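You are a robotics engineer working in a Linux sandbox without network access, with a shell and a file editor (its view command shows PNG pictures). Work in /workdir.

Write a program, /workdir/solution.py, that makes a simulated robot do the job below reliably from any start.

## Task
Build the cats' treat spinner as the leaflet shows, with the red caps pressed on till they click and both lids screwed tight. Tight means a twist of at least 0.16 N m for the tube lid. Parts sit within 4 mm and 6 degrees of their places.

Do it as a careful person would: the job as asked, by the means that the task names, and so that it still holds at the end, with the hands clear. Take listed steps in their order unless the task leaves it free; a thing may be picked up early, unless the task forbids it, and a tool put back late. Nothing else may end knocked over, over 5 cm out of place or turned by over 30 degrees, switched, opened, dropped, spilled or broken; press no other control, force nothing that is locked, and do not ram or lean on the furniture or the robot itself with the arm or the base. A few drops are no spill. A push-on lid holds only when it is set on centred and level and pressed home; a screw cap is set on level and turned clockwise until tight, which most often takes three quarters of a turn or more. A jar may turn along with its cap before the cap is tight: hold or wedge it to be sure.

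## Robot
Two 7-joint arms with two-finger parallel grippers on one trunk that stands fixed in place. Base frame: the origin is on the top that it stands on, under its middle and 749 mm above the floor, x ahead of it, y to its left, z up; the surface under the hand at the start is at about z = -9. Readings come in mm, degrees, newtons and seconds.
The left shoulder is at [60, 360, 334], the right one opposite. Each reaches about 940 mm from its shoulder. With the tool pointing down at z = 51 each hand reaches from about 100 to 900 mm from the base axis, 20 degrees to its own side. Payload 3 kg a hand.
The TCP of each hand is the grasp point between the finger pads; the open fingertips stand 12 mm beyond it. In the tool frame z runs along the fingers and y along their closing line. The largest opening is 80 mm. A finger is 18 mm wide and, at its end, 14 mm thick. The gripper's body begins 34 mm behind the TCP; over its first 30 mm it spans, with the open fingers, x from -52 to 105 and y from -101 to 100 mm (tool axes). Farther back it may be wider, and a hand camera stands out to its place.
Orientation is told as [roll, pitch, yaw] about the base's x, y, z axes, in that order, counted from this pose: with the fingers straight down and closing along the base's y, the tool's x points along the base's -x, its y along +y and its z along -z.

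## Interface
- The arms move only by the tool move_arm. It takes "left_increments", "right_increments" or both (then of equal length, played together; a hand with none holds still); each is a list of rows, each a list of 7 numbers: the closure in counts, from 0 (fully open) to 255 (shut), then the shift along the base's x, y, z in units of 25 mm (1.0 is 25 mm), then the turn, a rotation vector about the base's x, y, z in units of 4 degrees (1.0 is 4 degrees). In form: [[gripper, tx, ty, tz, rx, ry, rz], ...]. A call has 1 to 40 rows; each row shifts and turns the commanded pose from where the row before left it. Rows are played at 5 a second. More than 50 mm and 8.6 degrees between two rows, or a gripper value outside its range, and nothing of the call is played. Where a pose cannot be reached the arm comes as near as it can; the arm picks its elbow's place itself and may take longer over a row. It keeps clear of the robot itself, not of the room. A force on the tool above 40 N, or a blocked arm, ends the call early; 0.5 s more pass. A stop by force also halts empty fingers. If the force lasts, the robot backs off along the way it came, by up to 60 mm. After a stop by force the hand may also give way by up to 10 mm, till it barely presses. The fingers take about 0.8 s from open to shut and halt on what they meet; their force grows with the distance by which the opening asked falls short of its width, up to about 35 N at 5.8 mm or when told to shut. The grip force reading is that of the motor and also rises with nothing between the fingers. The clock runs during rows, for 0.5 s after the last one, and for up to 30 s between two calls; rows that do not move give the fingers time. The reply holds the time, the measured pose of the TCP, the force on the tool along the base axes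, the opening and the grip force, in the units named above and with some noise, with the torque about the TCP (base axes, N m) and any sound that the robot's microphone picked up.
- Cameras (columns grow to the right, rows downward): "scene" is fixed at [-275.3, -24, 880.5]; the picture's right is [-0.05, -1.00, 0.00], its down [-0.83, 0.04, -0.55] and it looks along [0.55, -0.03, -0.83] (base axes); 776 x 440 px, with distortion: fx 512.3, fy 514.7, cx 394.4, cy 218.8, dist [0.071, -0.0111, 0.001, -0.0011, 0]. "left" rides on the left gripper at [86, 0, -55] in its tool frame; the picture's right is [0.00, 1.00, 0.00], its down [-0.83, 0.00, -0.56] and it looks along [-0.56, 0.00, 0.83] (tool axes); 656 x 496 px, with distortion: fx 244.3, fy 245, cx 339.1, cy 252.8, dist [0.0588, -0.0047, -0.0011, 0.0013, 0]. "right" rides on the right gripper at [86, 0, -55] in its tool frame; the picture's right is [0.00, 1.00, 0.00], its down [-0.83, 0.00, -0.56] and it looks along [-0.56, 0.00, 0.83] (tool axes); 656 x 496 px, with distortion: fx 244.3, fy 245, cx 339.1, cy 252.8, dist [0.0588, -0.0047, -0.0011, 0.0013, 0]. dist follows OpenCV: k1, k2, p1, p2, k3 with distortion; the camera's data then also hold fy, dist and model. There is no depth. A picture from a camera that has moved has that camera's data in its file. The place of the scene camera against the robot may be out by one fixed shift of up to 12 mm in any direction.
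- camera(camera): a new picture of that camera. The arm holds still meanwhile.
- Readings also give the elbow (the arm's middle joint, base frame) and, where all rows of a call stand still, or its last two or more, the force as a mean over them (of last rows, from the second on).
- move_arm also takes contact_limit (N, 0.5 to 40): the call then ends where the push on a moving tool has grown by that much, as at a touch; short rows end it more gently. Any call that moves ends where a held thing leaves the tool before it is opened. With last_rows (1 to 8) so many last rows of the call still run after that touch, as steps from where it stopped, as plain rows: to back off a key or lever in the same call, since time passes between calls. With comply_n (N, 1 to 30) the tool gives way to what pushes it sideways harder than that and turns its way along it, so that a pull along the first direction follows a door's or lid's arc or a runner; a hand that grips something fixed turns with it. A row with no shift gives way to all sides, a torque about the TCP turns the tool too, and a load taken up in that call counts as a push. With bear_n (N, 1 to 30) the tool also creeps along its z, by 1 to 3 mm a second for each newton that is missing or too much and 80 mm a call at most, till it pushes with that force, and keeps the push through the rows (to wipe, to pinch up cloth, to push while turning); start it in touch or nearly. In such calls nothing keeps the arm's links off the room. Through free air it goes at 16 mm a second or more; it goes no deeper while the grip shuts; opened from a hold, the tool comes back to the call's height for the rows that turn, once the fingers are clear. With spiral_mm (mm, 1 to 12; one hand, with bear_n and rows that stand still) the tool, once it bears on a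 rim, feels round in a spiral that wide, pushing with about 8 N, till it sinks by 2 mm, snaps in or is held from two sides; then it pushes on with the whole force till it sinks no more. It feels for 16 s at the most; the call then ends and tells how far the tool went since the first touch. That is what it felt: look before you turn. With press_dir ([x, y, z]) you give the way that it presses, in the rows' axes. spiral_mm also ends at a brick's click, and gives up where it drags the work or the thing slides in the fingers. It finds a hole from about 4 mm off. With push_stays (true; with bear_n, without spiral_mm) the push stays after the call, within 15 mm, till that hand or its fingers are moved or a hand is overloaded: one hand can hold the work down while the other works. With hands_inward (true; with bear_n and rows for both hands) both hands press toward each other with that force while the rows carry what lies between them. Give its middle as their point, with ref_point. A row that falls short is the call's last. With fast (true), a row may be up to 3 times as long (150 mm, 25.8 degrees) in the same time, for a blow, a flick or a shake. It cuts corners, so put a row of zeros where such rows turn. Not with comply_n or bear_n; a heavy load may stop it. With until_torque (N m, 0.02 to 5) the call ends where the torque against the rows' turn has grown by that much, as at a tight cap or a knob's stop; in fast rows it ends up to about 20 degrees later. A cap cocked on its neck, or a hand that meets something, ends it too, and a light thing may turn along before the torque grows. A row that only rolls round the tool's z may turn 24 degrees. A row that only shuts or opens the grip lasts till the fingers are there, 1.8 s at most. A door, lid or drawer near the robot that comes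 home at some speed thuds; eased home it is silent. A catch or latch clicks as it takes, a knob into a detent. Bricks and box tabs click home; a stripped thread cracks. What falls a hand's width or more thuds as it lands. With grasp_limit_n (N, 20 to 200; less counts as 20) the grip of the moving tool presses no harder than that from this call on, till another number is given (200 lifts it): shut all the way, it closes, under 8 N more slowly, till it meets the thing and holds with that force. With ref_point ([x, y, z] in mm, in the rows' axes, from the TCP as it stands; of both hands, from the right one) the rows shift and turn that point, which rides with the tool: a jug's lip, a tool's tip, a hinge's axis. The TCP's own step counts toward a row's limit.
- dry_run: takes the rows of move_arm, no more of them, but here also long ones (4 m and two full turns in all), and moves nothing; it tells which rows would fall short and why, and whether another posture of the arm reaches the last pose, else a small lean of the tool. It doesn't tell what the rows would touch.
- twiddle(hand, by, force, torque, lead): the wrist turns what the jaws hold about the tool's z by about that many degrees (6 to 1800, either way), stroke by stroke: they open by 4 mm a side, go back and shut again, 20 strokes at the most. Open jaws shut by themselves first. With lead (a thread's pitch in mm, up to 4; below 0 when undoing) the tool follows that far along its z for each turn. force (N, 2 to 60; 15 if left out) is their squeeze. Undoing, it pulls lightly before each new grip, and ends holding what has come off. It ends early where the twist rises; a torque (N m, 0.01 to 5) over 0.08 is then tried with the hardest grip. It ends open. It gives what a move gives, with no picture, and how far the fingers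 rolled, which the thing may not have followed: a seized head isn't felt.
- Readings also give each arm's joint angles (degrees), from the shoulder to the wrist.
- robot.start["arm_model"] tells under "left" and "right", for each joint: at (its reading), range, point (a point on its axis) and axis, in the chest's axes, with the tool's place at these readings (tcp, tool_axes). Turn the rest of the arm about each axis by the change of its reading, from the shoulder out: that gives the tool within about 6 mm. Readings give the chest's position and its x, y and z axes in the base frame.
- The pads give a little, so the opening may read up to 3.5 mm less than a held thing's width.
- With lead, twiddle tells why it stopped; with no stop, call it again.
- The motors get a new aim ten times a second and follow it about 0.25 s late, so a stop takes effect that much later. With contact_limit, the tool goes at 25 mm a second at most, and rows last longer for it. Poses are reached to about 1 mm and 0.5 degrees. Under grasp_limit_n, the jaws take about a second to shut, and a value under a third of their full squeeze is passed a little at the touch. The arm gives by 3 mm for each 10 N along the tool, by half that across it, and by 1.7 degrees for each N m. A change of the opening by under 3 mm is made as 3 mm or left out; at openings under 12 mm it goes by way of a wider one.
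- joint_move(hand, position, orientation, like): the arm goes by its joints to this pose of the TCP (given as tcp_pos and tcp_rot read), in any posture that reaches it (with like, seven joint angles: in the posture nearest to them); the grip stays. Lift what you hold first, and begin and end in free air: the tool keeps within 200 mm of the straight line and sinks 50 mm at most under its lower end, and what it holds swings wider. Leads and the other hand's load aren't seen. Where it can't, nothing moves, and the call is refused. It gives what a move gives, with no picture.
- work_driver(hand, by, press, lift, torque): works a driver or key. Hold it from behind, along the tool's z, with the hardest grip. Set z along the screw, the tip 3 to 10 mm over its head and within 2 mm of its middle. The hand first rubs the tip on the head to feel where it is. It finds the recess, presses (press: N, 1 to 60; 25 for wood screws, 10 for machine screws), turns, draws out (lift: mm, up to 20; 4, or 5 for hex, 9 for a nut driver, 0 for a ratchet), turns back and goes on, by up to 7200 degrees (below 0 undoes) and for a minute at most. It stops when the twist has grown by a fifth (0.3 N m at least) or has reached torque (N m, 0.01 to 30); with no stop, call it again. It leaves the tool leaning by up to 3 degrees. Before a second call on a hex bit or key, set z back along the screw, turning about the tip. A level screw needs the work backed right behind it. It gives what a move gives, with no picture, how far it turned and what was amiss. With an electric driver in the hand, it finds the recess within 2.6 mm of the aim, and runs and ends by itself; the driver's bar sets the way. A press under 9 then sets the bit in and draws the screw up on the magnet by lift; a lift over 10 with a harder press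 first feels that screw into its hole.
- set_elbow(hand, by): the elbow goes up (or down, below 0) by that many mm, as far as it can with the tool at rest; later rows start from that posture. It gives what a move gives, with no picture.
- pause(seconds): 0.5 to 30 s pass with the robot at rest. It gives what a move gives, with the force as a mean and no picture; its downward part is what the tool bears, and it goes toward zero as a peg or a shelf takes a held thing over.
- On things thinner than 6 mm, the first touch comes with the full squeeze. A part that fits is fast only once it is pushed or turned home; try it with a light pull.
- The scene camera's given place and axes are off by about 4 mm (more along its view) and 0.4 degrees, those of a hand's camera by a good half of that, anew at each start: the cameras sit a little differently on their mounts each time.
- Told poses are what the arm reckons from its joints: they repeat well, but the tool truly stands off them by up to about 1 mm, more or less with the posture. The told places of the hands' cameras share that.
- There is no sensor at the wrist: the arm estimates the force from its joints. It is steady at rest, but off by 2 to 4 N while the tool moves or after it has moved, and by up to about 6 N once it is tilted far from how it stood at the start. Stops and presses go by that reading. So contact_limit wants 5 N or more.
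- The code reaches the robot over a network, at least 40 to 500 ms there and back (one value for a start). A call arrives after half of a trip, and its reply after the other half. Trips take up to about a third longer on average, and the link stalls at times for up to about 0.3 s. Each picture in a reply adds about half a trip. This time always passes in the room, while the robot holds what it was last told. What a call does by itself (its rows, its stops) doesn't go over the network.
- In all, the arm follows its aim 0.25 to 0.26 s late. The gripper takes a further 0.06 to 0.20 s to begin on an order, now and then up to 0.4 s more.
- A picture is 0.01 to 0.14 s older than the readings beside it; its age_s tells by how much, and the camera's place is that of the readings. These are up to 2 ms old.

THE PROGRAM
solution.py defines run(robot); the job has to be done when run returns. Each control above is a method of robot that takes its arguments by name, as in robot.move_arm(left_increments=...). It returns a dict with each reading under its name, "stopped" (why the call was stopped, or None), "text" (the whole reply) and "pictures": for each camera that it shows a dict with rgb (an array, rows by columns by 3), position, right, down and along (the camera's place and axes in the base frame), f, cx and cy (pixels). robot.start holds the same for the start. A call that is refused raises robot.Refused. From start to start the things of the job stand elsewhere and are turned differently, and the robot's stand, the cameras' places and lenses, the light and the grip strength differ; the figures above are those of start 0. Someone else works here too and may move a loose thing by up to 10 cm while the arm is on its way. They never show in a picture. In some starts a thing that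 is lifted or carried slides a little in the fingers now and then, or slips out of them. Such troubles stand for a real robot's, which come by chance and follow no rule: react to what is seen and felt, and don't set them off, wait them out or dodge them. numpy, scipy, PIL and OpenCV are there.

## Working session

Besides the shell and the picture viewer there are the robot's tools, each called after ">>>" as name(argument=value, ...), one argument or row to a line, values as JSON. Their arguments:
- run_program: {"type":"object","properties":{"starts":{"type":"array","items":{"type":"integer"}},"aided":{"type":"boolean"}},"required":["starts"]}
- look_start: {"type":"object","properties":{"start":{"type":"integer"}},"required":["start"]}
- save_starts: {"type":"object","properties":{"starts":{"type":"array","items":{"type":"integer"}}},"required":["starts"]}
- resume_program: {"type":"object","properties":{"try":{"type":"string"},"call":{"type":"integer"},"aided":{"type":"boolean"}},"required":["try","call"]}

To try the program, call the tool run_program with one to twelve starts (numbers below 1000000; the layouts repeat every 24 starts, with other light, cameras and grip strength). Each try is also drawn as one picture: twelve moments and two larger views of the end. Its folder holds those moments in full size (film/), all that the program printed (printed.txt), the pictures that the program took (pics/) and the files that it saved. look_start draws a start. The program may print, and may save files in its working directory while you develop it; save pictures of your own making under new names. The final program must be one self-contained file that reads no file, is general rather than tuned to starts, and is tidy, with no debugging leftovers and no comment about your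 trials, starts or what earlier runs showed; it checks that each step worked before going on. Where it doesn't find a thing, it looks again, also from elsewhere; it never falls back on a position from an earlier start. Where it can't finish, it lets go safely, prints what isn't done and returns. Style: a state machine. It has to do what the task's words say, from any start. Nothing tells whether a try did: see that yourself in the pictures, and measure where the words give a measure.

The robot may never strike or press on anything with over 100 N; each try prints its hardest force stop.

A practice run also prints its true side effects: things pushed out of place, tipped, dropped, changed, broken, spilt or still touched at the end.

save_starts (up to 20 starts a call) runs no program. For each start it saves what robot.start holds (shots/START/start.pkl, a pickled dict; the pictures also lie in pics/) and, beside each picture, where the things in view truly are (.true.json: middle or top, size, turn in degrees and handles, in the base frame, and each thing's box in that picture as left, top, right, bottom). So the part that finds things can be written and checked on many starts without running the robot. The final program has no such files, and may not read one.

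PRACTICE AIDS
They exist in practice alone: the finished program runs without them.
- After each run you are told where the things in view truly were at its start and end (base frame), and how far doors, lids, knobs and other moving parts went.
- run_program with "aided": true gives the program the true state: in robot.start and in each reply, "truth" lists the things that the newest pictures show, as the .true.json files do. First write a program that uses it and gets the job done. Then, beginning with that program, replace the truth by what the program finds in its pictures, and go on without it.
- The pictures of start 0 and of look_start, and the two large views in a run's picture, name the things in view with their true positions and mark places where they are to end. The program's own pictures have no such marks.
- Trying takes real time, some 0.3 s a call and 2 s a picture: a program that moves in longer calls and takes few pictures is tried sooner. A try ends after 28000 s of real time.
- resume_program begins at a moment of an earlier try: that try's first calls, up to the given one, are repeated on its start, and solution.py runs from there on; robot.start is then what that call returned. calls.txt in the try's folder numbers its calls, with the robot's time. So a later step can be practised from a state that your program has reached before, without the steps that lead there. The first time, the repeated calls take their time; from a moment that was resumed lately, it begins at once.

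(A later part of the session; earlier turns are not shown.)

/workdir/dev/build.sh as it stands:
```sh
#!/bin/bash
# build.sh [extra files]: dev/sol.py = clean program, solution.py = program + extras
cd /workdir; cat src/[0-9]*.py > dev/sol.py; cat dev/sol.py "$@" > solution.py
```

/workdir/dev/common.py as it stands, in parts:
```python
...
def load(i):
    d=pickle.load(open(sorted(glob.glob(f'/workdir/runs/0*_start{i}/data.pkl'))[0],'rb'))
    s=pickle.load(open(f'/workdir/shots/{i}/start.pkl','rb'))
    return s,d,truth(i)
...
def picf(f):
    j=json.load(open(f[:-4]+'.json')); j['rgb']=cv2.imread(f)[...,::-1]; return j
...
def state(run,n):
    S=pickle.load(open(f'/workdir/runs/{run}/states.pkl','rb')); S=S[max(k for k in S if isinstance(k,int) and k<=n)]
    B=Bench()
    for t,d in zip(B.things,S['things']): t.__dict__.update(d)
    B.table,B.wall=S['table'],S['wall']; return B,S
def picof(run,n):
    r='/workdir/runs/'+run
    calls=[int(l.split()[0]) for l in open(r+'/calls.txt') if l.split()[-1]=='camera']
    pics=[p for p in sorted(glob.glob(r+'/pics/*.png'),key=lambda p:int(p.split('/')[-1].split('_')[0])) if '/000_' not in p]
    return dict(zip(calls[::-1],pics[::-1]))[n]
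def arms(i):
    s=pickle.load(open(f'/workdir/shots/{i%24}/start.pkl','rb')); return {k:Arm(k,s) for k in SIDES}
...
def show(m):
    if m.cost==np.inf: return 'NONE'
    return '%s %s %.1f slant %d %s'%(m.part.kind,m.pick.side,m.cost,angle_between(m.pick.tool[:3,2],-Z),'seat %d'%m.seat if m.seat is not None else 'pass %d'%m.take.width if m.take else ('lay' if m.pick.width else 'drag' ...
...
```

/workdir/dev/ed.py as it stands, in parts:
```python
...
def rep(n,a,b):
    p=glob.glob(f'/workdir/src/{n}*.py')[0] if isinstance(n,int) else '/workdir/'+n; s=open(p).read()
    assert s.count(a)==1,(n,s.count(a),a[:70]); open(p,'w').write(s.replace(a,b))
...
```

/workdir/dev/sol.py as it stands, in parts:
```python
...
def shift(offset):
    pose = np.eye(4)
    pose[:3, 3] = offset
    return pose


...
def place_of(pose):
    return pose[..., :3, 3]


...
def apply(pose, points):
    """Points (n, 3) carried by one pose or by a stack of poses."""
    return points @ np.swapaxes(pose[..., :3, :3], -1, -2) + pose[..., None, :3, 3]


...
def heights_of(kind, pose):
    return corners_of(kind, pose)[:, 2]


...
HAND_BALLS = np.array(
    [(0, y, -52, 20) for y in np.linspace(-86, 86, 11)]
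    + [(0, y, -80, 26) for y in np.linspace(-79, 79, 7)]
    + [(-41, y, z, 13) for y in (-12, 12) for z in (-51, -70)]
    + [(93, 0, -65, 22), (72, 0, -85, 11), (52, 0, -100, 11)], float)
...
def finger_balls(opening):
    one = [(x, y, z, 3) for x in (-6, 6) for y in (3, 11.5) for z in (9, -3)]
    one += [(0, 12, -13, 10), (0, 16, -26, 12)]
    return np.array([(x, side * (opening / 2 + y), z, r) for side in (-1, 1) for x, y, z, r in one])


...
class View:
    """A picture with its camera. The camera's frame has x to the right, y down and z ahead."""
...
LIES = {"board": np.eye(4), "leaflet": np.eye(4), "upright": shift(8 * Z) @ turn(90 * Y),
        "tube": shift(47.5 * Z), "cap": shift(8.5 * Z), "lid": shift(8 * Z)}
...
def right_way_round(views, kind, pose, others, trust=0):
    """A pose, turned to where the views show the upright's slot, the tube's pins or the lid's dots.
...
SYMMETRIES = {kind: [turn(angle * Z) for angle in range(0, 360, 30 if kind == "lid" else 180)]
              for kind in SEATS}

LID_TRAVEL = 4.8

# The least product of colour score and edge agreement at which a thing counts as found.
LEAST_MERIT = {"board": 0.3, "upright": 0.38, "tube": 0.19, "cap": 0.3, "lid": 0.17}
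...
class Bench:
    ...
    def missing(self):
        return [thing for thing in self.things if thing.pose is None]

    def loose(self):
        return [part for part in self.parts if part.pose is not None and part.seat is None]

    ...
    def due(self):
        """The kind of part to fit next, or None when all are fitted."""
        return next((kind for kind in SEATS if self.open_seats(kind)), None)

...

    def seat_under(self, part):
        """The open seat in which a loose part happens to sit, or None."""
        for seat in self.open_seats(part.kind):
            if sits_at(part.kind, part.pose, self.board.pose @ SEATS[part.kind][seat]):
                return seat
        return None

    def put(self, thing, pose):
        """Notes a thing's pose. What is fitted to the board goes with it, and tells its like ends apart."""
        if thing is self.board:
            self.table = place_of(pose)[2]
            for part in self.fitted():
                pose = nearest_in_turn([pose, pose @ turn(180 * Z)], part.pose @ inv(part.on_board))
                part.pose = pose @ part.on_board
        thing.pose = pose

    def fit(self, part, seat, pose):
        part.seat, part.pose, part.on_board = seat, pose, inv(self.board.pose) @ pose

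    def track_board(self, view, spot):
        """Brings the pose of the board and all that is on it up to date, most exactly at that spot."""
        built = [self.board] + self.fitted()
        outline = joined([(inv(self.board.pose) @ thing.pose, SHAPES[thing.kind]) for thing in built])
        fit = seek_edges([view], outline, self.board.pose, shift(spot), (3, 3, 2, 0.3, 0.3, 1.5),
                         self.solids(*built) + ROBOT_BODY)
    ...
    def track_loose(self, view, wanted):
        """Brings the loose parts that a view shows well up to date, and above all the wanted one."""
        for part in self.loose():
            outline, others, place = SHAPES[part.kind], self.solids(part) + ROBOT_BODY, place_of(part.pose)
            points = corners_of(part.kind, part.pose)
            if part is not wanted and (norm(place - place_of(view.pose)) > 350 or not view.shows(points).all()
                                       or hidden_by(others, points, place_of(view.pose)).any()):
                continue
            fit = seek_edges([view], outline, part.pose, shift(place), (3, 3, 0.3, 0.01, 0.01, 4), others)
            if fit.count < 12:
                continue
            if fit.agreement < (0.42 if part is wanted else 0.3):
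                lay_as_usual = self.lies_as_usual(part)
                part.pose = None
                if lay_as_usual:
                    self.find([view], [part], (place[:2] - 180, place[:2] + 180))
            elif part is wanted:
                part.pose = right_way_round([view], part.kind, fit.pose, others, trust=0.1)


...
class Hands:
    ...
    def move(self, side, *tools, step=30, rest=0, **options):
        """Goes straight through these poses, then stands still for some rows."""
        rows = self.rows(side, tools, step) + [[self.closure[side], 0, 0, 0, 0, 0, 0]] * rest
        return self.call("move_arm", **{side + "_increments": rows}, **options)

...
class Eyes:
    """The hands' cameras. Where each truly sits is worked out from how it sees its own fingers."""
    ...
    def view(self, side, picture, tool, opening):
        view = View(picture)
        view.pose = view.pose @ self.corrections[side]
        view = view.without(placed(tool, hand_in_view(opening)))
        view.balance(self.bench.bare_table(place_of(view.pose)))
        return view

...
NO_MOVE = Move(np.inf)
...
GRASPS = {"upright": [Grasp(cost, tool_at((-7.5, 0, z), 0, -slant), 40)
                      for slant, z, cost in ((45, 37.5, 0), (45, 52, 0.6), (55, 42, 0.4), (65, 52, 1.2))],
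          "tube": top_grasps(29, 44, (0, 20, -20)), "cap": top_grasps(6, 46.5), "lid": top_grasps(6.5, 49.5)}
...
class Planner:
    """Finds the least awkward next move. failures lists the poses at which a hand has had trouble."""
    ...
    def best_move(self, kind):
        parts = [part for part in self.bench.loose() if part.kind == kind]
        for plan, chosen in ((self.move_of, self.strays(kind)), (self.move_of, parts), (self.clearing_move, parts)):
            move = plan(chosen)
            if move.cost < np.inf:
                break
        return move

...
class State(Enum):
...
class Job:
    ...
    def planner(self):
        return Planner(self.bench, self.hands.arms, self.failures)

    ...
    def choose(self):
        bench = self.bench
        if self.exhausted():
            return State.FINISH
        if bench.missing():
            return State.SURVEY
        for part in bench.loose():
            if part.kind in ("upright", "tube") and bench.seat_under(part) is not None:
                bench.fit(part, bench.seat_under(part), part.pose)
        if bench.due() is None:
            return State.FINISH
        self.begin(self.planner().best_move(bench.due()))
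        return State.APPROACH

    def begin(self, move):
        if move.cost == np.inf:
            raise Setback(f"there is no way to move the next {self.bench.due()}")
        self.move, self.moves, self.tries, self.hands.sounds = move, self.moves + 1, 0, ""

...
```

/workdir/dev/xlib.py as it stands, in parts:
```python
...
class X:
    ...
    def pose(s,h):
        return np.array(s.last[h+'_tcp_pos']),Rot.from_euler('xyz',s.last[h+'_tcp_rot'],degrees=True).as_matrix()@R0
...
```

View /tmp/a.png

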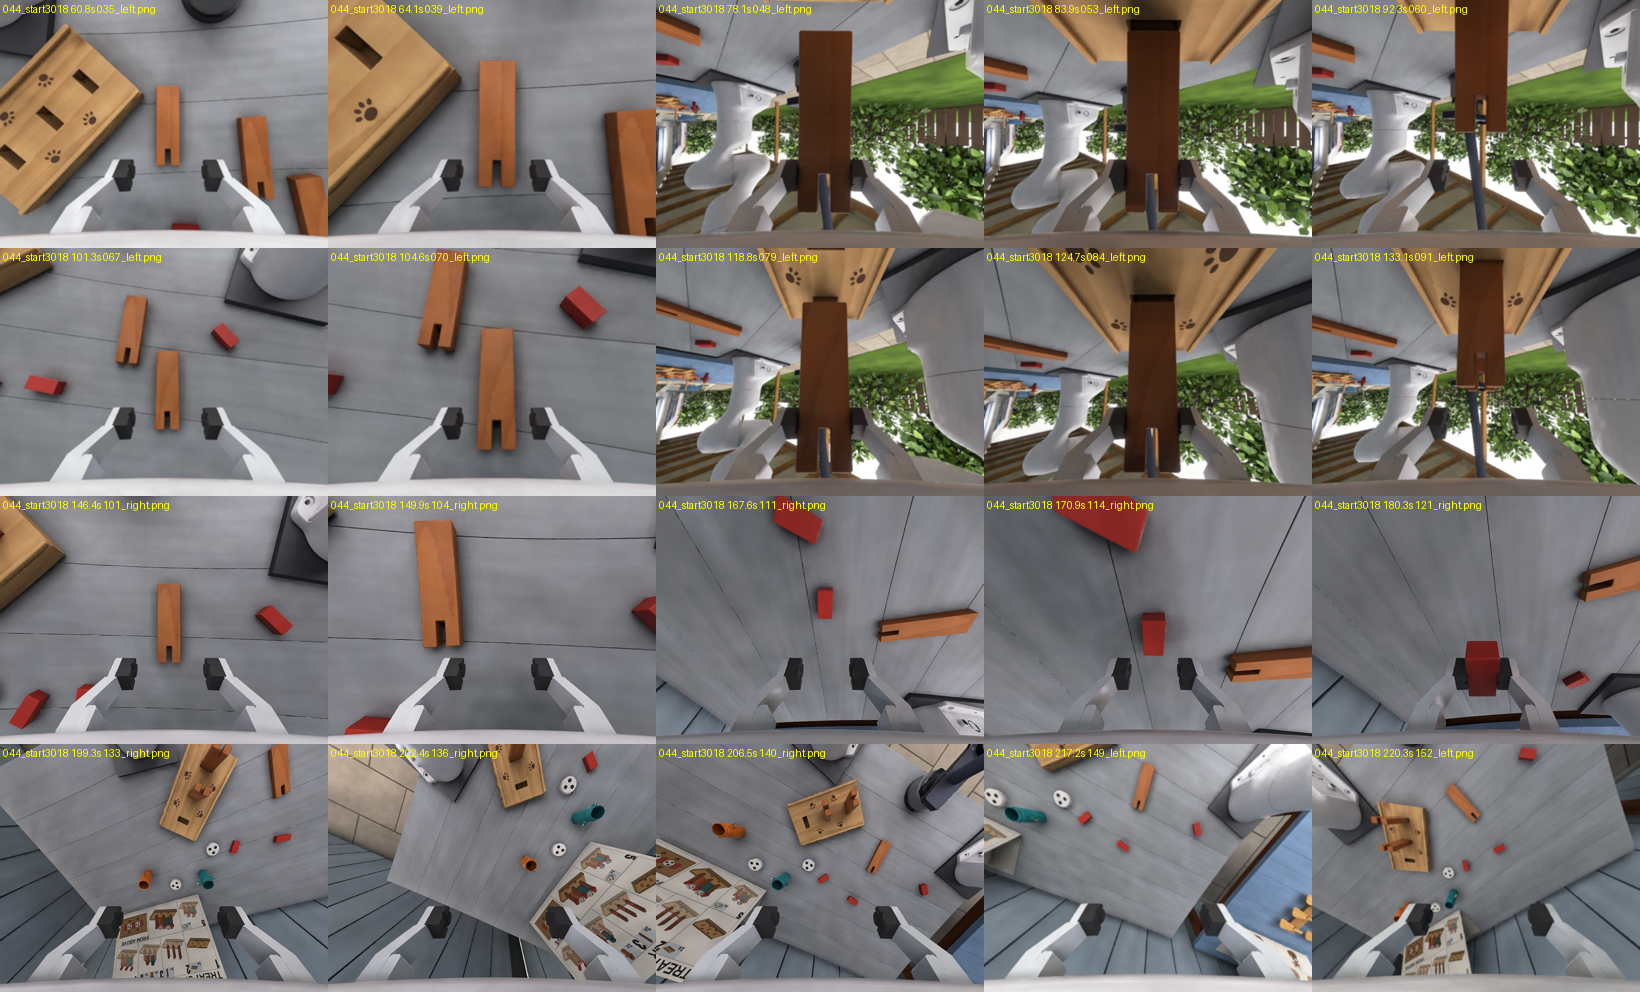

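```bash
cd /workdir/dev && cat > t70.py <<'E'
from common import *
B,S=state('045_start3018',80)
ST=pickle.load(open('/workdir/runs/045_start3018/states.pkl','rb'))
E=Eyes(None,B); E.corrections=S['cor']
mount={}
for n in (29,87):
    c,tool,op,_,_=ST['look',n]; mount[c]=inv(tool)@View(picf(picof('045_start3018',n))).pose
def vw(name,op):
    p=picf('/workdir/runs/044_start3018/pics/'+name+'.png'); s=name.split('_')[1]; t=View(p).pose@inv(mount[s]); return E.view(s,p,t,op)
A=arms(3018)
part=[p for p in B.loose() if p.kind=='upright'][0]
print('table',B.table)
for name in ('101_right','104_right'):
    B.track_loose(vw(name,56),part)
    print(name,[(p.kind,np.round(place_of(p.pose),1).tolist()) for p in B.loose()],[p.kind for p in B.missing()],heights_of('upright',part.pose).min()-B.table)
for dz in (0,-.5,-1,-1.5,-2,-2.5):
    keep=part.pose; part.pose=shift(dz*Z)@keep
    print(dz,round(heights_of('upright',part.pose).min()-B.table,2),show(Planner(B,A).best_move('upright'))); part.pose=keep
E
OMP_NUM_THREADS=1 python3 t70.py
```

```text
table -9.199919173451395
101_right [('upright', [276.0, 107.3, -2.1]), ('tube', [555.8, -215.6, 37.5]), ('tube', [508.3, -455.2, 37.5]), ('cap', [235.0, 281.5, -1.4]), ('cap', [456.4, -83.6, -1.4]), ('cap', [418.8, 9.4, -1.4]), ('lid', [580.7, -341.6, -2.0]), ('lid', [449.2, -168.9, -1.9])] [] -0.702965864521234
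104_right [('upright', [251.1, 35.3, -3.9]), ('tube', [555.8, -215.6, 37.5]), ('tube', [508.3, -455.2, 37.5]), ('cap', [235.0, 281.5, -1.4]), ('cap', [456.4, -83.6, -1.4]), ('cap', [418.8, 9.4, -1.4]), ('lid', [580.7, -341.6, -2.0]), ('lid', [449.2, -168.9, -1.9])] [] -2.4711338992392022
0 -2.47 cap right 3.4 slant 0 lay [460.  80.  -1.] tilt 0
-0.5 -2.97 cap right 3.4 slant 0 lay [460.  80.  -1.] tilt 0
-1 -3.47 cap right 3.4 slant 0 lay [460.  80.  -1.] tilt 0
-1.5 -3.97 cap right 3.4 slant 0 lay [460.  80.  -1.] tilt 0
-2 -4.47 cap right 3.4 slant 0 lay [460.  80.  -1.] tilt 0
-2.5 -4.97 cap right 3.4 slant 0 lay [460.  80.  -1.] tilt 0
```

```bash
cd /workdir/dev && cat > t71.py <<'E'
from common import *
for k in GRASPS:
    o=[]
    for g in GRASPS[k]:
        best=-99
        for sym in SYMMETRIES[k]:
            t=LIES[k]@sym@g.tool
            if t[2,2]>0: continue
            b=finger_balls(g.width+16); o.append((round((apply(t,b[:,:3])[:,2]-b[:,3]).min(),1),round((apply(t,HAND_BALLS[:,:3])[:,2]-HAND_BALLS[:,3]).min()))); break
    print(k,[tuple(map(float,x)) for x in o[:5]])
# how far loose parts were believed to be under the table in earlier logged runs
lo=[];dr=[]
for f in sorted(glob.glob('/workdir/runs/03[3-9]_start*/states.pkl')):
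    ST=pickle.load(open(f,'rb')); T=[]
    for n,S in ST.items():
        if isinstance(n,int) and S['state'] in('CHOOSE','GRASP'):
            T.append(S['table'])
            for t in S['things'][2:]:
                if t['pose'] is not None and t['seat'] is None: lo.append(heights_of(t['kind'],t['pose']).min()-S['table'])
    if T: dr.append((min(T)-T[0],max(T)-T[0]))
lo=np.array(lo); lo=lo[lo<6]; print(len(lo),np.percentile(lo,[0,.1,1,5,50,95,99,100])); print(np.percentile(dr,[0,10,50,90,100],axis=0).T)
E
OMP_NUM_THREADS=1 python3 t71.py; cat ed.py
```

```text
upright [(1.9, 10.0), (1.9, 10.0), (1.7, 21.0), (1.8, 31.0)]
tube [(64.5, 108.0), (64.3, 103.0), (64.3, 94.0), (64.7, 89.0), (64.5, 76.0)]
cap [(2.5, 46.0), (2.3, 41.0), (2.3, 32.0), (2.7, 27.0), (2.5, 14.0)]
lid [(2.5, 46.0), (2.3, 41.0), (2.3, 32.0), (2.7, 27.0), (2.5, 14.0)]
2146 [-1.76 -1.46 -1.2  -0.56  0.51  1.75  2.4   2.66]
[[-2.5  -1.85 -1.14 -0.64  0.  ]
 [ 0.    0.    0.06  0.9   1.9 ]]
import glob
def rep(n,a,b):
    p=glob.glob(f'/workdir/src/{n}*.py')[0] if isinstance(n,int) else '/workdir/'+n; s=open(p).read()
    assert s.count(a)==1,(n,s.count(a),a[:70]); open(p,'w').write(s.replace(a,b))
def between(n,a,z,b):
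    p=glob.glob(f'/workdir/src/{n}*.py')[0] if isinstance(n,int) else '/workdir/'+n; s=open(p).read()
    assert s.count(a)==1,(n,s.count(a),a[:70]); i=s.index(a); j=s.index(z,i+len(a)) if z else len(s); open(p,'w').write(s[:i]+b+s[j:])
```

```bash
cd /workdir/dev && cp -r ../src src_bak8 && python3 - <<'E'
from ed import *
rep(55,'''                part.pose = pose @ part.on_board
        thing.pose = pose
''','''                part.pose = pose @ part.on_board
        thing.pose = pose
        self.keep_above_table()

    def keep_above_table(self):
        """One view tells a height only roughly, but no part lies lower than the table's top."""
        for part in self.loose():
            sunk = self.table - TABLE_DOUBT - heights_of(part.kind, part.pose).min()
            if sunk > 0:
                part.pose = shift(sunk * Z) @ part.pose
''')
rep(55,'''LID_TRAVEL = 4.8
''','''LID_TRAVEL = 4.8
TABLE_DOUBT = 0.8
''')
rep(55,'''                part.pose = right_way_round([view], part.kind, fit.pose, others, trust=0.1)
''','''                self.put(part, right_way_round([view], part.kind, fit.pose, others, trust=0.1))
''')
rep(80,'''        self.begin(self.planner().best_move(bench.due()))
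        return State.APPROACH
''','''        move = self.planner().best_move(bench.due())
        if move.cost == np.inf:
            bench.forget(bench.due())
        self.begin(move)
        return State.APPROACH
''')
rep(55,'''    def seat_under(self, part):
''','''    def forget(self, kind):
        """Has the loose parts of a kind looked for anew."""
        for part in self.loose():
            if part.kind == kind:
                part.pose = None

    def seat_under(self, part):
''')
E
cd .. && dev/build.sh && cd dev && OMP_NUM_THREADS=1 python3 t70.py | cut -c1-110 | head -4
```

```text
table -9.199919173451395
101_right [('upright', [276.0, 107.3, -2.1]), ('tube', [555.8, -215.6, 37.5]), ('tube', [508.3, -455.2, 37.5])
104_right [('upright', [251.1, 35.3, -2.2]), ('tube', [555.8, -215.6, 37.5]), ('tube', [508.3, -455.2, 37.5]),
0 -0.8 upright right 1.1 slant 55 seat 0
```

```bash
cd /workdir && cat > dev/x8.py <<'E'

_bm=Planner.best_move; _failed=set()
def best_move(s,kind):
    if kind not in _failed: _failed.add(kind); return NO_MOVE
    return _bm(s,kind)
Planner.best_move=best_move
E
dev/build.sh dev/dbg.py dev/x8.py
```

```text
(no output)
```

>>> run_program(
  starts=[3018,3004],
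  aided=true,
)

```text
start 3018: the program ran to its end; ended at 1433 s after 673 calls; force stops 0; side effects: none; picture: runs/046_start3018/film.png
truly, at the start (base frame, mm): spinner board middle [256.0, -225.0, 7.0], turned -35.0 degrees; slotted upright middle [361.0, 206.0, -2.0], turned 18.0 degrees; slotted upright middle [276.0, 108.0, -2.0], turned 12.0 degrees; slotted upright middle [243.0, -45.0, -2.0], turned 7.0 degrees; treat tube middle [554.0, -217.0, 38.0], turned -75.0 degrees; treat tube middle [507.0, -455.0, 38.0], turned -17.0 degrees; end cap middle [235.0, 279.0, -1.0], turned 146.0 degrees; end cap middle [457.0, -85.0, -1.0], turned -108.0 degrees; end cap middle [419.0, 8.0, -1.0], turned -175.0 degrees; tube lid middle [448.0, -170.0, -2.0], turned -112.0 degrees; tube lid middle [580.0, -342.0, -2.0], turned -90.0 degrees; leaflet middle [777.0, -443.0, 123.0], turned -83.0 degrees
truly, at the end (base frame, mm): spinner board middle [256.0, -225.0, 7.0], turned -35.0 degrees; slotted upright middle [256.0, -225.0, 65.0], turned 145.0 degrees; slotted upright middle [320.0, -270.0, 65.0], turned 145.0 degrees; slotted upright middle [192.0, -181.0, 65.0], turned 145.0 degrees; treat tube middle [288.0, -247.0, 96.0], turned -35.0 degrees; treat tube middle [224.0, -203.0, 96.0], turned 145.0 degrees; end cap middle [192.0, -181.0, 132.0], turned 145.0 degrees; end cap middle [320.0, -270.0, 132.0], turned -35.0 degrees; end cap middle [256.0, -225.0, 132.0], turned 145.0 degrees; tube lid middle [288.0, -247.0, 139.0], turned -156.0 degrees; tube lid middle [224.0, -203.0, 139.0], turned 145.0 degrees

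start 3004: the program ran to its end; ended at 1435 s after 655 calls; force stops 0; side effects: none; picture: runs/046_start3004/film.png
truly, at the start (base frame, mm): spinner board middle [381.0, -165.0, 7.0], turned -50.0 degrees; slotted upright middle [150.0, 192.0, -1.0], turned 35.0 degrees; slotted upright middle [213.0, 101.0, -1.0], turned 46.0 degrees; slotted upright middle [234.0, -48.0, -1.0], turned 60.0 degrees; treat tube middle [405.0, -381.0, 38.0], turned -50.0 degrees; treat tube middle [672.0, -389.0, 38.0], turned -41.0 degrees; end cap middle [128.0, -95.0, -1.0], turned 34.0 degrees; end cap middle [392.0, 13.0, -1.0], turned 30.0 degrees; end cap middle [2.0, 112.0, -1.0], turned 43.0 degrees; tube lid middle [222.0, -180.0, -1.0], turned -118.0 degrees; tube lid middle [457.0, -479.0, -1.0], turned -40.0 degrees; leaflet middle [672.0, -104.0, 123.0], turned -61.0 degrees
truly, at the end (base frame, mm): spinner board middle [381.0, -165.0, 7.0], turned -51.0 degrees; slotted upright middle [430.0, -226.0, 65.0], turned 129.0 degrees; slotted upright middle [332.0, -104.0, 65.0], turned 129.0 degrees; slotted upright middle [381.0, -165.0, 65.0], turned 129.0 degrees; treat tube middle [406.0, -195.0, 96.0], turned 130.0 degrees; treat tube middle [356.0, -135.0, 96.0], turned 129.0 degrees; end cap middle [430.0, -226.0, 132.0], turned -51.0 degrees; end cap middle [381.0, -165.0, 132.0], turned -51.0 degrees; end cap middle [332.0, -104.0, 132.0], turned -51.0 degrees; tube lid middle [356.0, -134.0, 140.0], turned 9.0 degrees; tube lid middle [406.0, -196.0, 140.0], turned -50.0 degrees
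```

```bash
cd /workdir && dev/S 046 130
```

```text
== 046_start3004: 8 refusals FINAL fitted 10 setbacks 4 moves 12 worst 1.2/0/0
#25 36s CHOOSE (0) SETBACK there is no way to move the next upright
#160 298s CHOOSE (0) SETBACK there is no way to move the next tube
 #208 NOTE fallen tube spot [404. -384. 14.] 6 views ([405.2, -380.8, 37.2]), 0, [-181., 120., 47.])) err[0.2 0.2 -0.8] tilt0 ['0.
 #219 NOTE fallen tube spot [681. -391. 15.] 3 views ([671.4, -388.9, 37.2]), 0, [-359., -78., 47.])) err[-0.6 0.1 -0.8] tilt0 ['0
#275 560s CHOOSE (0) SETBACK there is no way to move the next cap
 #320 NOTE fallen cap spot [390. 13. 11.] 6 views ([391.7, 13.4, -1.8]), 0, [131., -124., 8.])) err[-0.3 0.4 -0.8] tilt0 ['0.91/54
 #357 NOTE fallen cap spot [131. -94. 5.] 6 views ([128. , -95.4, -1.8]), 0, [217., 148., 8.])) err[0. -0.4 -0.8] tilt0 ['0.93/518
 #366 NOTE fallen cap spot [9. 108. 7.] 2 views ([1.6, 111.8, -1.8]), 0, [457., 111., 8.])) err[-0.4 -0.2 -0.8] tilt0 ['0.82/174']
#457 957s CHOOSE (0) SETBACK there is no way to move the next lid
 #496 NOTE fallen lid spot [222. -179. 13.] 5 views ([222.4, -180.4, -1.3]), 0, [91., 132., 8.])) err[0.4 -0.4 -0.3] tilt0 ['0.94/
 #516 NOTE fallen lid spot [453. -477. 8.] 5 views ([456.7, -478.7, -1.3]), 0, [-288., 144., 8.])) err[-0.3 0.3 -0.3] tilt0 ['0.88
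== 046_start3018: 0 refusals FINAL fitted 10 setbacks 4 moves 13 worst 0.7/0/0
#25 31s CHOOSE (0) SETBACK there is no way to move the next upright
#130 224s CHOOSE (0) SETBACK there is no way to move the next tube
 #174 NOTE fallen tube spot [557. -218. 16.] 6 views ([554. , -216.6, 37. ]), 0, [-241., -177., 48.])) err[0. 0.4 -1. ] tilt0 ['0.
 #197 NOTE fallen tube spot [507. -456. 15.] 6 views ([507.1, -455.9, 37. ]), 0, [-338., 47., 48.])) err[0.1 -0.9 -1. ] tilt0 ['0.
#277 554s CHOOSE (0) SETBACK there is no way to move the next cap
 #324 NOTE fallen cap spot [454. -84. 10.] 6 views ([456.4, -84.6, -0.7]), 0, [-86., -230., 8.])) err[-0.6 0.4 0.3] tilt0 ['0.89/4
 #345 NOTE fallen cap spot [418. 7. 7.] 6 views ([418.7, 8.4, -0.7]), 0, [-2., -285., 8.])) err[-0.3 0.4 0.3] tilt0 ['0.87/497']
 #356 NOTE fallen cap spot [236. 276. 8.] 3 views ([235.3, 279.9, -0.7]), 0, [303., -404., 8.])) err[0.3 0.9 0.3] tilt0 ['0.89/270
#472 889s CHOOSE (0) SETBACK there is no way to move the next lid
 #521 NOTE fallen lid spot [574. -339. 12.] 6 views ([579.8, -342.4, -1.4]), 0, [-333., -88., 8.])) err[-0.2 -0.4 0.6] tilt0 ['0.8
 #543 NOTE fallen lid spot [447. -170. 9.] 6 views ([448.7, -170. , -1.4]), 0, [-127., -155., 8.])) err[0.7 0. 0.6] tilt0 ['0.93/1
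```

```bash
cd /workdir && dev/build.sh && md5sum solution.py && diff dev/final_candidate.py solution.py; cp solution.py dev/final_candidate2.py
```

```text
c1303f47cdfb99b35a71b382aa2825d9  solution.py
935a936
> TABLE_DOUBT = 0.8
1095a1097,1102
>     def forget(self, kind):
>         """Has the loose parts of a kind looked for anew."""
>         for part in self.loose():
>             if part.kind == kind:
>                 part.pose = None
> 
1110a1118,1125
>         self.keep_above_table()
> 
>     def keep_above_table(self):
>         """One view tells a height only roughly, but no part lies lower than the table's top."""
>         for part in self.loose():
>             sunk = self.table - TABLE_DOUBT - heights_of(part.kind, part.pose).min()
>             if sunk > 0:
>                 part.pose = shift(sunk * Z) @ part.pose
1142c1157
<                 part.pose = right_way_round([view], part.kind, fit.pose, others, trust=0.1)
---
>                 self.put(part, right_way_round([view], part.kind, fit.pose, others, trust=0.1))
1936c1951,1954
<         self.begin(self.planner().best_move(bench.due()))
---
>         move = self.planner().best_move(bench.due())
>         if move.cost == np.inf:
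>             bench.forget(bench.due())
>         self.begin(move)
```

>>> run_program(
  starts=[4008,4009,4010,4011,4012,4013,4014,4015,4016,4017,4018,4019],
  aided=false,
)

```text
start 4008: the program ran to its end; ended at 900 s after 413 calls; force stops 0; side effects: none; picture: runs/047_start4008/film.png
truly, at the start (base frame, mm): spinner board middle [242.0, -165.0, 9.0], turned 41.0 degrees; slotted upright middle [27.0, 163.0, 0.0], turned 39.0 degrees; slotted upright middle [102.0, 99.0, 0.0], turned 33.0 degrees; slotted upright middle [227.0, -12.0, 0.0], turned 51.0 degrees; treat tube middle [528.0, -273.0, 40.0], turned 129.0 degrees; treat tube middle [377.0, -439.0, 40.0], turned 174.0 degrees; end cap middle [415.0, 170.0, 1.0], turned 28.0 degrees; end cap middle [439.0, 10.0, 1.0], turned 21.0 degrees; end cap middle [157.0, 259.0, 1.0], turned -109.0 degrees; tube lid middle [457.0, -87.0, 0.0], turned 143.0 degrees; tube lid middle [345.0, -299.0, 0.0], turned 43.0 degrees; leaflet middle [736.0, -177.0, 125.0], turned -52.0 degrees
truly, at the end (base frame, mm): spinner board middle [242.0, -165.0, 9.0], turned 41.0 degrees; slotted upright middle [301.0, -114.0, 67.0], turned -139.0 degrees; slotted upright middle [242.0, -165.0, 67.0], turned -139.0 degrees; slotted upright middle [183.0, -217.0, 67.0], turned -139.0 degrees; treat tube middle [271.0, -139.0, 98.0], turned 41.0 degrees; treat tube middle [213.0, -191.0, 98.0], turned -138.0 degrees; end cap middle [301.0, -114.0, 134.0], turned -139.0 degrees; end cap middle [242.0, -165.0, 134.0], turned -139.0 degrees; end cap middle [183.0, -216.0, 134.0], turned -139.0 degrees; tube lid middle [271.0, -140.0, 141.0], turned 161.0 degrees; tube lid middle [213.0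, -191.0, 141.0], turned -80.0 degrees

start 4009: the program ran to its end; ended at 955 s after 389 calls; force stops 0; side effects: none; picture: runs/047_start4009/film.png
truly, at the start (base frame, mm): spinner board middle [461.0, -145.0, 11.0], turned -69.0 degrees; slotted upright middle [180.0, 178.0, 2.0], turned -14.0 degrees; slotted upright middle [337.0, 115.0, 2.0], turned 4.0 degrees; slotted upright middle [261.0, -87.0, 2.0], turned 25.0 degrees; treat tube middle [413.0, -370.0, 42.0], turned -92.0 degrees; treat tube middle [482.0, -557.0, 42.0], turned 73.0 degrees; end cap middle [585.0, 181.0, 3.0], turned -65.0 degrees; end cap middle [393.0, 309.0, 3.0], turned 15.0 degrees; end cap middle [331.0, 311.0, 3.0], turned 119.0 degrees; tube lid middle [556.0, -411.0, 2.0], turned 28.0 degrees; tube lid middle [278.0, -278.0, 2.0], turned -171.0 degrees; leaflet middle [742.0, -372.0, 127.0], turned -72.0 degrees
truly, at the end (base frame, mm): spinner board middle [462.0, -145.0, 11.0], turned -69.0 degrees; slotted upright middle [461.0, -145.0, 69.0], turned 111.0 degrees; slotted upright middle [433.0, -72.0, 69.0], turned 111.0 degrees; slotted upright middle [490.0, -218.0, 69.0], turned 111.0 degrees; treat tube middle [476.0, -181.0, 100.0], turned -69.0 degrees; treat tube middle [447.0, -109.0, 100.0], turned 112.0 degrees; end cap middle [461.0, -145.0, 136.0], turned -68.0 degrees; end cap middle [433.0, -72.0, 136.0], turned 111.0 degrees; end cap middle [490.0, -218.0, 136.0], turned 111.0 degrees; tube lid middle [476.0, -181.0, 144.0], turned -69.0 degrees; tube lid middle [447.0, -109.0, 144.0], turned 141.0 degrees

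start 4010: the program ran to its end; ended at 983 s after 436 calls; force stops 0; side effects: none; picture: runs/047_start4010/film.png
truly, at the start (base frame, mm): spinner board middle [347.0, -117.0, 14.0], turned -53.0 degrees; slotted upright middle [138.0, 203.0, 5.0], turned 22.0 degrees; slotted upright middle [218.0, 144.0, 5.0], turned 33.0 degrees; slotted upright middle [147.0, -3.0, 5.0], turned 38.0 degrees; treat tube middle [399.0, -346.0, 45.0], turned 62.0 degrees; treat tube middle [447.0, -426.0, 45.0], turned 6.0 degrees; end cap middle [315.0, 135.0, 6.0], turned 108.0 degrees; end cap middle [444.0, -51.0, 6.0], turned 42.0 degrees; end cap middle [276.0, 283.0, 6.0], turned -106.0 degrees; tube lid middle [266.0, -305.0, 5.0], turned 121.0 degrees; tube lid middle [503.0, -290.0, 5.0], turned -132.0 degrees; leaflet middle [744.0, -209.0, 130.0], turned -54.0 degrees
truly, at the end (base frame, mm): spinner board middle [348.0, -117.0, 14.0], turned -53.0 degrees; slotted upright middle [394.0, -180.0, 72.0], turned 127.0 degrees; slotted upright middle [301.0, -55.0, 72.0], turned 127.0 degrees; slotted upright middle [347.0, -117.0, 72.0], turned 127.0 degrees; treat tube middle [371.0, -149.0, 103.0], turned 127.0 degrees; treat tube middle [324.0, -86.0, 103.0], turned 127.0 degrees; end cap middle [301.0, -55.0, 139.0], turned 127.0 degrees; end cap middle [394.0, -180.0, 139.0], turned 127.0 degrees; end cap middle [347.0, -117.0, 139.0], turned -53.0 degrees; tube lid middle [371.0, -149.0, 146.0], turned 37.0 degrees; tube lid middle [324.0, -86.0, 146.0], turned 67.0 degrees

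start 4011: the program ran to its end; ended at 904 s after 388 calls; force stops 0; side effects: none; picture: runs/047_start4011/film.png
truly, at the start (base frame, mm): spinner board middle [386.0, -156.0, 14.0], turned -49.0 degrees; slotted upright middle [102.0, 108.0, 6.0], turned 50.0 degrees; slotted upright middle [149.0, 60.0, 6.0], turned 44.0 degrees; slotted upright middle [176.0, -74.0, 6.0], turned 33.0 degrees; treat tube middle [354.0, -350.0, 45.0], turned 162.0 degrees; treat tube middle [703.0, -384.0, 45.0], turned 165.0 degrees; end cap middle [320.0, 8.0, 6.0], turned 149.0 degrees; end cap middle [242.0, 196.0, 6.0], turned -89.0 degrees; end cap middle [216.0, -156.0, 6.0], turned -75.0 degrees; tube lid middle [237.0, -273.0, 6.0], turned -132.0 degrees; tube lid middle [653.0, -468.0, 6.0], turned 60.0 degrees; leaflet middle [733.0, -167.0, 130.0], turned -45.0 degrees
truly, at the end (base frame, mm): spinner board middle [386.0, -156.0, 14.0], turned -49.0 degrees; slotted upright middle [386.0, -156.0, 72.0], turned 131.0 degrees; slotted upright middle [335.0, -97.0, 72.0], turned 131.0 degrees; slotted upright middle [437.0, -215.0, 72.0], turned 131.0 degrees; treat tube middle [412.0, -185.0, 103.0], turned 131.0 degrees; treat tube middle [361.0, -127.0, 103.0], turned -49.0 degrees; end cap middle [335.0, -97.0, 139.0], turned -49.0 degrees; end cap middle [437.0, -215.0, 139.0], turned -49.0 degrees; end cap middle [386.0, -156.0, 139.0], turned -49.0 degrees; tube lid middle [361.0, -127.0, 147.0], turned 161.0 degrees; tube lid middle [411.0, -185.0, 147.0], turned -49.0 degrees

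start 4012: the program ran to its end; ended at 891 s after 390 calls; force stops 0; side effects: none; picture: runs/047_start4012/film.png
truly, at the start (base frame, mm): spinner board middle [381.0, -165.0, 9.0], turned -50.0 degrees; slotted upright middle [150.0, 192.0, 1.0], turned 35.0 degrees; slotted upright middle [213.0, 101.0, 1.0], turned 46.0 degrees; slotted upright middle [234.0, -48.0, 1.0], turned 60.0 degrees; treat tube middle [405.0, -381.0, 40.0], turned -50.0 degrees; treat tube middle [672.0, -389.0, 40.0], turned -41.0 degrees; end cap middle [128.0, -95.0, 1.0], turned 34.0 degrees; end cap middle [392.0, 13.0, 1.0], turned 30.0 degrees; end cap middle [2.0, 112.0, 1.0], turned 43.0 degrees; tube lid middle [222.0, -180.0, 1.0], turned -118.0 degrees; tube lid middle [457.0, -479.0, 1.0], turned -40.0 degrees; leaflet middle [672.0, -104.0, 125.0], turned -61.0 degrees
truly, at the end (base frame, mm): spinner board middle [381.0, -165.0, 9.0], turned -50.0 degrees; slotted upright middle [431.0, -225.0, 67.0], turned 130.0 degrees; slotted upright middle [331.0, -105.0, 67.0], turned 130.0 degrees; slotted upright middle [381.0, -165.0, 67.0], turned 130.0 degrees; treat tube middle [406.0, -195.0, 98.0], turned 130.0 degrees; treat tube middle [356.0, -135.0, 98.0], turned 130.0 degrees; end cap middle [331.0, -105.0, 134.0], turned 130.0 degrees; end cap middle [381.0, -165.0, 134.0], turned -50.0 degrees; end cap middle [431.0, -225.0, 134.0], turned -50.0 degrees; tube lid middle [356.0, -135.0, 142.0], turned 10.0 degrees; tube lid middle [406.0, -195.0, 142.0], turned -49.0 degrees

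start 4013: the program ran to its end; ended at 786 s after 357 calls; force stops 0; side effects: none; picture: runs/047_start4013/film.png
truly, at the start (base frame, mm): spinner board middle [349.0, -229.0, 13.0], turned 22.0 degrees; slotted upright middle [128.0, 154.0, 4.0], turned 14.0 degrees; slotted upright middle [188.0, 87.0, 4.0], turned 35.0 degrees; slotted upright middle [151.0, -56.0, 4.0], turned 56.0 degrees; treat tube middle [597.0, -324.0, 44.0], turned -162.0 degrees; treat tube middle [520.0, -419.0, 44.0], turned -84.0 degrees; end cap middle [518.0, 98.0, 5.0], turned 14.0 degrees; end cap middle [353.0, 63.0, 5.0], turned 33.0 degrees; end cap middle [344.0, 207.0, 5.0], turned -9.0 degrees; tube lid middle [304.0, -69.0, 4.0], turned -156.0 degrees; tube lid middle [451.0, -499.0, 4.0], turned -147.0 degrees; leaflet middle [702.0, -153.0, 129.0], turned -53.0 degrees
truly, at the end (base frame, mm): spinner board middle [348.0, -231.0, 13.0], turned 20.0 degrees; slotted upright middle [421.0, -204.0, 71.0], turned -159.0 degrees; slotted upright middle [275.0, -258.0, 71.0], turned -159.0 degrees; slotted upright middle [348.0, -231.0, 71.0], turned -159.0 degrees; treat tube middle [384.0, -217.0, 102.0], turned -160.0 degrees; treat tube middle [311.0, -245.0, 102.0], turned 20.0 degrees; end cap middle [348.0, -231.0, 138.0], turned 21.0 degrees; end cap middle [275.0, -258.0, 138.0], turned 21.0 degrees; end cap middle [421.0, -204.0, 138.0], turned -159.0 degrees; tube lid middle [311.0, -245.0, 145.0], turned -40.0 degrees; tube lid middle [384.0, -217.0, 145.0], turned 110.0 degrees

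start 4014: the program ran to its end; ended at 956 s after 473 calls; force stops 0; side effects: none; picture: runs/047_start4014/film.png
truly, at the start (base frame, mm): spinner board middle [319.0, -141.0, 8.0], turned 124.0 degrees; slotted upright middle [64.0, 153.0, 0.0], turned 33.0 degrees; slotted upright middle [197.0, 134.0, 0.0], turned 10.0 degrees; slotted upright middle [264.0, 46.0, 0.0], turned 39.0 degrees; treat tube middle [500.0, -257.0, 39.0], turned 20.0 degrees; treat tube middle [526.0, -379.0, 39.0], turned 147.0 degrees; end cap middle [441.0, 38.0, 0.0], turned 162.0 degrees; end cap middle [137.0, 250.0, 0.0], turned -119.0 degrees; end cap middle [346.0, 195.0, 0.0], turned -179.0 degrees; tube lid middle [642.0, -356.0, 0.0], turned 90.0 degrees; tube lid middle [261.0, -431.0, 0.0], turned -60.0 degrees; leaflet middle [778.0, -231.0, 124.0], turned -57.0 degrees
truly, at the end (base frame, mm): spinner board middle [319.0, -141.0, 8.0], turned 124.0 degrees; slotted upright middle [362.0, -207.0, 66.0], turned 124.0 degrees; slotted upright middle [319.0, -141.0, 66.0], turned 124.0 degrees; slotted upright middle [276.0, -76.0, 66.0], turned 124.0 degrees; treat tube middle [340.0, -174.0, 97.0], turned 123.0 degrees; treat tube middle [297.0, -109.0, 97.0], turned -57.0 degrees; end cap middle [362.0, -207.0, 133.0], turned -56.0 degrees; end cap middle [276.0, -76.0, 133.0], turned -56.0 degrees; end cap middle [319.0, -141.0, 133.0], turned -56.0 degrees; tube lid middle [297.0, -109.0, 141.0], turned 34.0 degrees; tube lid middle [340.0, -174.0, 141.0], turned 4.0 degrees

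start 4015: the program ran to its end; ended at 851 s after 411 calls; force stops 0; side effects: none; picture: runs/047_start4015/film.png
truly, at the start (base frame, mm): spinner board middle [266.0, -203.0, 10.0], turned -152.0 degrees; slotted upright middle [99.0, 150.0, 1.0], turned 60.0 degrees; slotted upright middle [225.0, 94.0, 1.0], turned 34.0 degrees; slotted upright middle [134.0, -96.0, 1.0], turned 59.0 degrees; treat tube middle [412.0, -436.0, 41.0], turned -25.0 degrees; treat tube middle [530.0, -336.0, 41.0], turned -147.0 degrees; end cap middle [422.0, -80.0, 2.0], turned 34.0 degrees; end cap middle [409.0, 103.0, 2.0], turned -148.0 degrees; end cap middle [381.0, 220.0, 2.0], turned -114.0 degrees; tube lid middle [497.0, -167.0, 2.0], turned -157.0 degrees; tube lid middle [473.0, -538.0, 2.0], turned -103.0 degrees; leaflet middle [774.0, -219.0, 126.0], turned -56.0 degrees
truly, at the end (base frame, mm): spinner board middle [266.0, -203.0, 10.0], turned -152.0 degrees; slotted upright middle [335.0, -167.0, 68.0], turned -152.0 degrees; slotted upright middle [266.0, -203.0, 68.0], turned -152.0 degrees; slotted upright middle [197.0, -240.0, 68.0], turned -152.0 degrees; treat tube middle [233.0, -221.0, 99.0], turned 28.0 degrees; treat tube middle [301.0, -185.0, 99.0], turned -152.0 degrees; end cap middle [266.0, -203.0, 135.0], turned 28.0 degrees; end cap middle [335.0, -167.0, 135.0], turned -152.0 degrees; end cap middle [197.0, -240.0, 135.0], turned -152.0 degrees; tube lid middle [301.0, -185.0, 143.0], turned 88.0 degrees; tube lid middle [232.0, -219.0, 143.0], turned 58.0 degrees

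start 4016: the program ran to its end; ended at 779 s after 385 calls; force stops 0; side effects: none; picture: runs/047_start4016/film.png
truly, at the start (base frame, mm): spinner board middle [341.0, -103.0, 11.0], turned 122.0 degrees; slotted upright middle [119.0, 170.0, 2.0], turned -2.0 degrees; slotted upright middle [134.0, 48.0, 2.0], turned 32.0 degrees; slotted upright middle [190.0, -1.0, 2.0], turned 34.0 degrees; treat tube middle [419.0, -326.0, 42.0], turned -29.0 degrees; treat tube middle [423.0, -554.0, 42.0], turned 37.0 degrees; end cap middle [568.0, -19.0, 3.0], turned 86.0 degrees; end cap middle [450.0, 192.0, 3.0], turned -65.0 degrees; end cap middle [339.0, 128.0, 3.0], turned 137.0 degrees; tube lid middle [130.0, -126.0, 3.0], turned -58.0 degrees; tube lid middle [302.0, -313.0, 3.0], turned -63.0 degrees; leaflet middle [709.0, -260.0, 127.0], turned -65.0 degrees
truly, at the end (base frame, mm): spinner board middle [341.0, -103.0, 11.0], turned 122.0 degrees; slotted upright middle [341.0, -103.0, 69.0], turned 122.0 degrees; slotted upright middle [299.0, -37.0, 69.0], turned 122.0 degrees; slotted upright middle [382.0, -169.0, 69.0], turned 122.0 degrees; treat tube middle [362.0, -136.0, 100.0], turned -58.0 degrees; treat tube middle [320.0, -70.0, 100.0], turned -58.0 degrees; end cap middle [341.0, -103.0, 136.0], turned -57.0 degrees; end cap middle [382.0, -169.0, 136.0], turned -58.0 degrees; end cap middle [299.0, -37.0, 136.0], turned 122.0 degrees; tube lid middle [362.0, -136.0, 144.0], turned 152.0 degrees; tube lid middle [320.0, -70.0, 144.0], turned -148.0 degrees

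start 4017: the program ran to its end; ended at 1053 s after 470 calls; force stops 0; side effects: none; picture: runs/047_start4017/film.png
truly, at the start (base frame, mm): spinner board middle [169.0, -149.0, 8.0], turned -155.0 degrees; slotted upright middle [141.0, 231.0, -1.0], turned 30.0 degrees; slotted upright middle [353.0, 219.0, -1.0], turned 10.0 degrees; slotted upright middle [351.0, 78.0, -1.0], turned 31.0 degrees; treat tube middle [425.0, -275.0, 39.0], turned -161.0 degrees; treat tube middle [429.0, -467.0, 39.0], turned 70.0 degrees; end cap middle [266.0, 364.0, 0.0], turned 56.0 degrees; end cap middle [452.0, 8.0, 0.0], turned 9.0 degrees; end cap middle [433.0, -68.0, 0.0], turned 128.0 degrees; tube lid middle [405.0, -177.0, 0.0], turned -122.0 degrees; tube lid middle [293.0, -347.0, 0.0], turned 104.0 degrees; leaflet middle [687.0, -305.0, 124.0], turned -79.0 degrees
truly, at the end (base frame, mm): spinner board middle [169.0, -148.0, 8.0], turned -158.0 degrees; slotted upright middle [241.0, -119.0, 66.0], turned -157.0 degrees; slotted upright middle [97.0, -178.0, 66.0], turned -158.0 degrees; slotted upright middle [169.0, -148.0, 66.0], turned -158.0 degrees; treat tube middle [205.0, -134.0, 97.0], turned 23.0 degrees; treat tube middle [134.0, -163.0, 97.0], turned 22.0 degrees; end cap middle [97.0, -178.0, 133.0], turned 22.0 degrees; end cap middle [169.0, -148.0, 133.0], turned -158.0 degrees; end cap middle [241.0, -119.0, 133.0], turned -158.0 degrees; tube lid middle [205.0, -133.0, 141.0], turned -98.0 degrees; tube lid middle [134.0, -163.0, 141.0], turned -75.0 degrees

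start 4018: the program ran to its end; ended at 984 s after 459 calls; force stops 0; side effects: none; picture: runs/047_start4018/film.png
truly, at the start (base frame, mm): spinner board middle [127.0, -101.0, 14.0], turned 33.0 degrees; slotted upright middle [-20.0, 165.0, 6.0], turned 10.0 degrees; slotted upright middle [233.0, 233.0, 6.0], turned 51.0 degrees; slotted upright middle [271.0, 125.0, 6.0], turned 30.0 degrees; treat tube middle [344.0, -215.0, 45.0], turned -79.0 degrees; treat tube middle [493.0, -259.0, 45.0], turned -159.0 degrees; end cap middle [97.0, 179.0, 6.0], turned 6.0 degrees; end cap middle [207.0, 330.0, 6.0], turned 102.0 degrees; end cap middle [394.0, 113.0, 6.0], turned -116.0 degrees; tube lid middle [315.0, 22.0, 6.0], turned -53.0 degrees; tube lid middle [567.0, -416.0, 6.0], turned -122.0 degrees; leaflet middle [706.0, -150.0, 130.0], turned -59.0 degrees
truly, at the end (base frame, mm): spinner board middle [127.0, -101.0, 14.0], turned 33.0 degrees; slotted upright middle [193.0, -59.0, 72.0], turned -147.0 degrees; slotted upright middle [127.0, -101.0, 72.0], turned -147.0 degrees; slotted upright middle [61.0, -144.0, 72.0], turned -147.0 degrees; treat tube middle [160.0, -81.0, 103.0], turned -147.0 degrees; treat tube middle [95.0, -122.0, 103.0], turned -147.0 degrees; end cap middle [127.0, -101.0, 139.0], turned -147.0 degrees; end cap middle [61.0, -144.0, 139.0], turned 33.0 degrees; end cap middle [193.0, -59.0, 139.0], turned -147.0 degrees; tube lid middle [160.0, -81.0, 147.0], turned 118.0 degrees; tube lid middle [95.0, -122.0, 147.0], turned -178.0 degrees

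start 4019: the program ran to its end; ended at 766 s after 371 calls; force stops 0; side effects: none; picture: runs/047_start4019/film.png
truly, at the start (base frame, mm): spinner board middle [422.0, -41.0, 12.0], turned -141.0 degrees; slotted upright middle [114.0, 182.0, 4.0], turned 73.0 degrees; slotted upright middle [171.0, 92.0, 4.0], turned 38.0 degrees; slotted upright middle [183.0, -106.0, 4.0], turned 45.0 degrees; treat tube middle [341.0, -321.0, 43.0], turned -166.0 degrees; treat tube middle [440.0, -558.0, 43.0], turned 150.0 degrees; end cap middle [450.0, 157.0, 4.0], turned -150.0 degrees; end cap middle [359.0, 198.0, 4.0], turned -163.0 degrees; end cap middle [294.0, -190.0, 4.0], turned 102.0 degrees; tube lid middle [475.0, -204.0, 4.0], turned -13.0 degrees; tube lid middle [437.0, -300.0, 4.0], turned 122.0 degrees; leaflet middle [788.0, -239.0, 128.0], turned -60.0 degrees
truly, at the end (base frame, mm): spinner board middle [422.0, -41.0, 12.0], turned -141.0 degrees; slotted upright middle [483.0, 8.0, 70.0], turned -141.0 degrees; slotted upright middle [362.0, -91.0, 70.0], turned -141.0 degrees; slotted upright middle [422.0, -41.0, 70.0], turned -141.0 degrees; treat tube middle [453.0, -17.0, 101.0], turned -140.0 degrees; treat tube middle [393.0, -65.0, 101.0], turned -141.0 degrees; end cap middle [422.0, -41.0, 137.0], turned 39.0 degrees; end cap middle [483.0, 8.0, 137.0], turned -141.0 degrees; end cap middle [362.0, -91.0, 137.0], turned 39.0 degrees; tube lid middle [393.0, -66.0, 145.0], turned -111.0 degrees; tube lid middle [453.0, -17.0, 145.0], turned -50.0 degrees
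```

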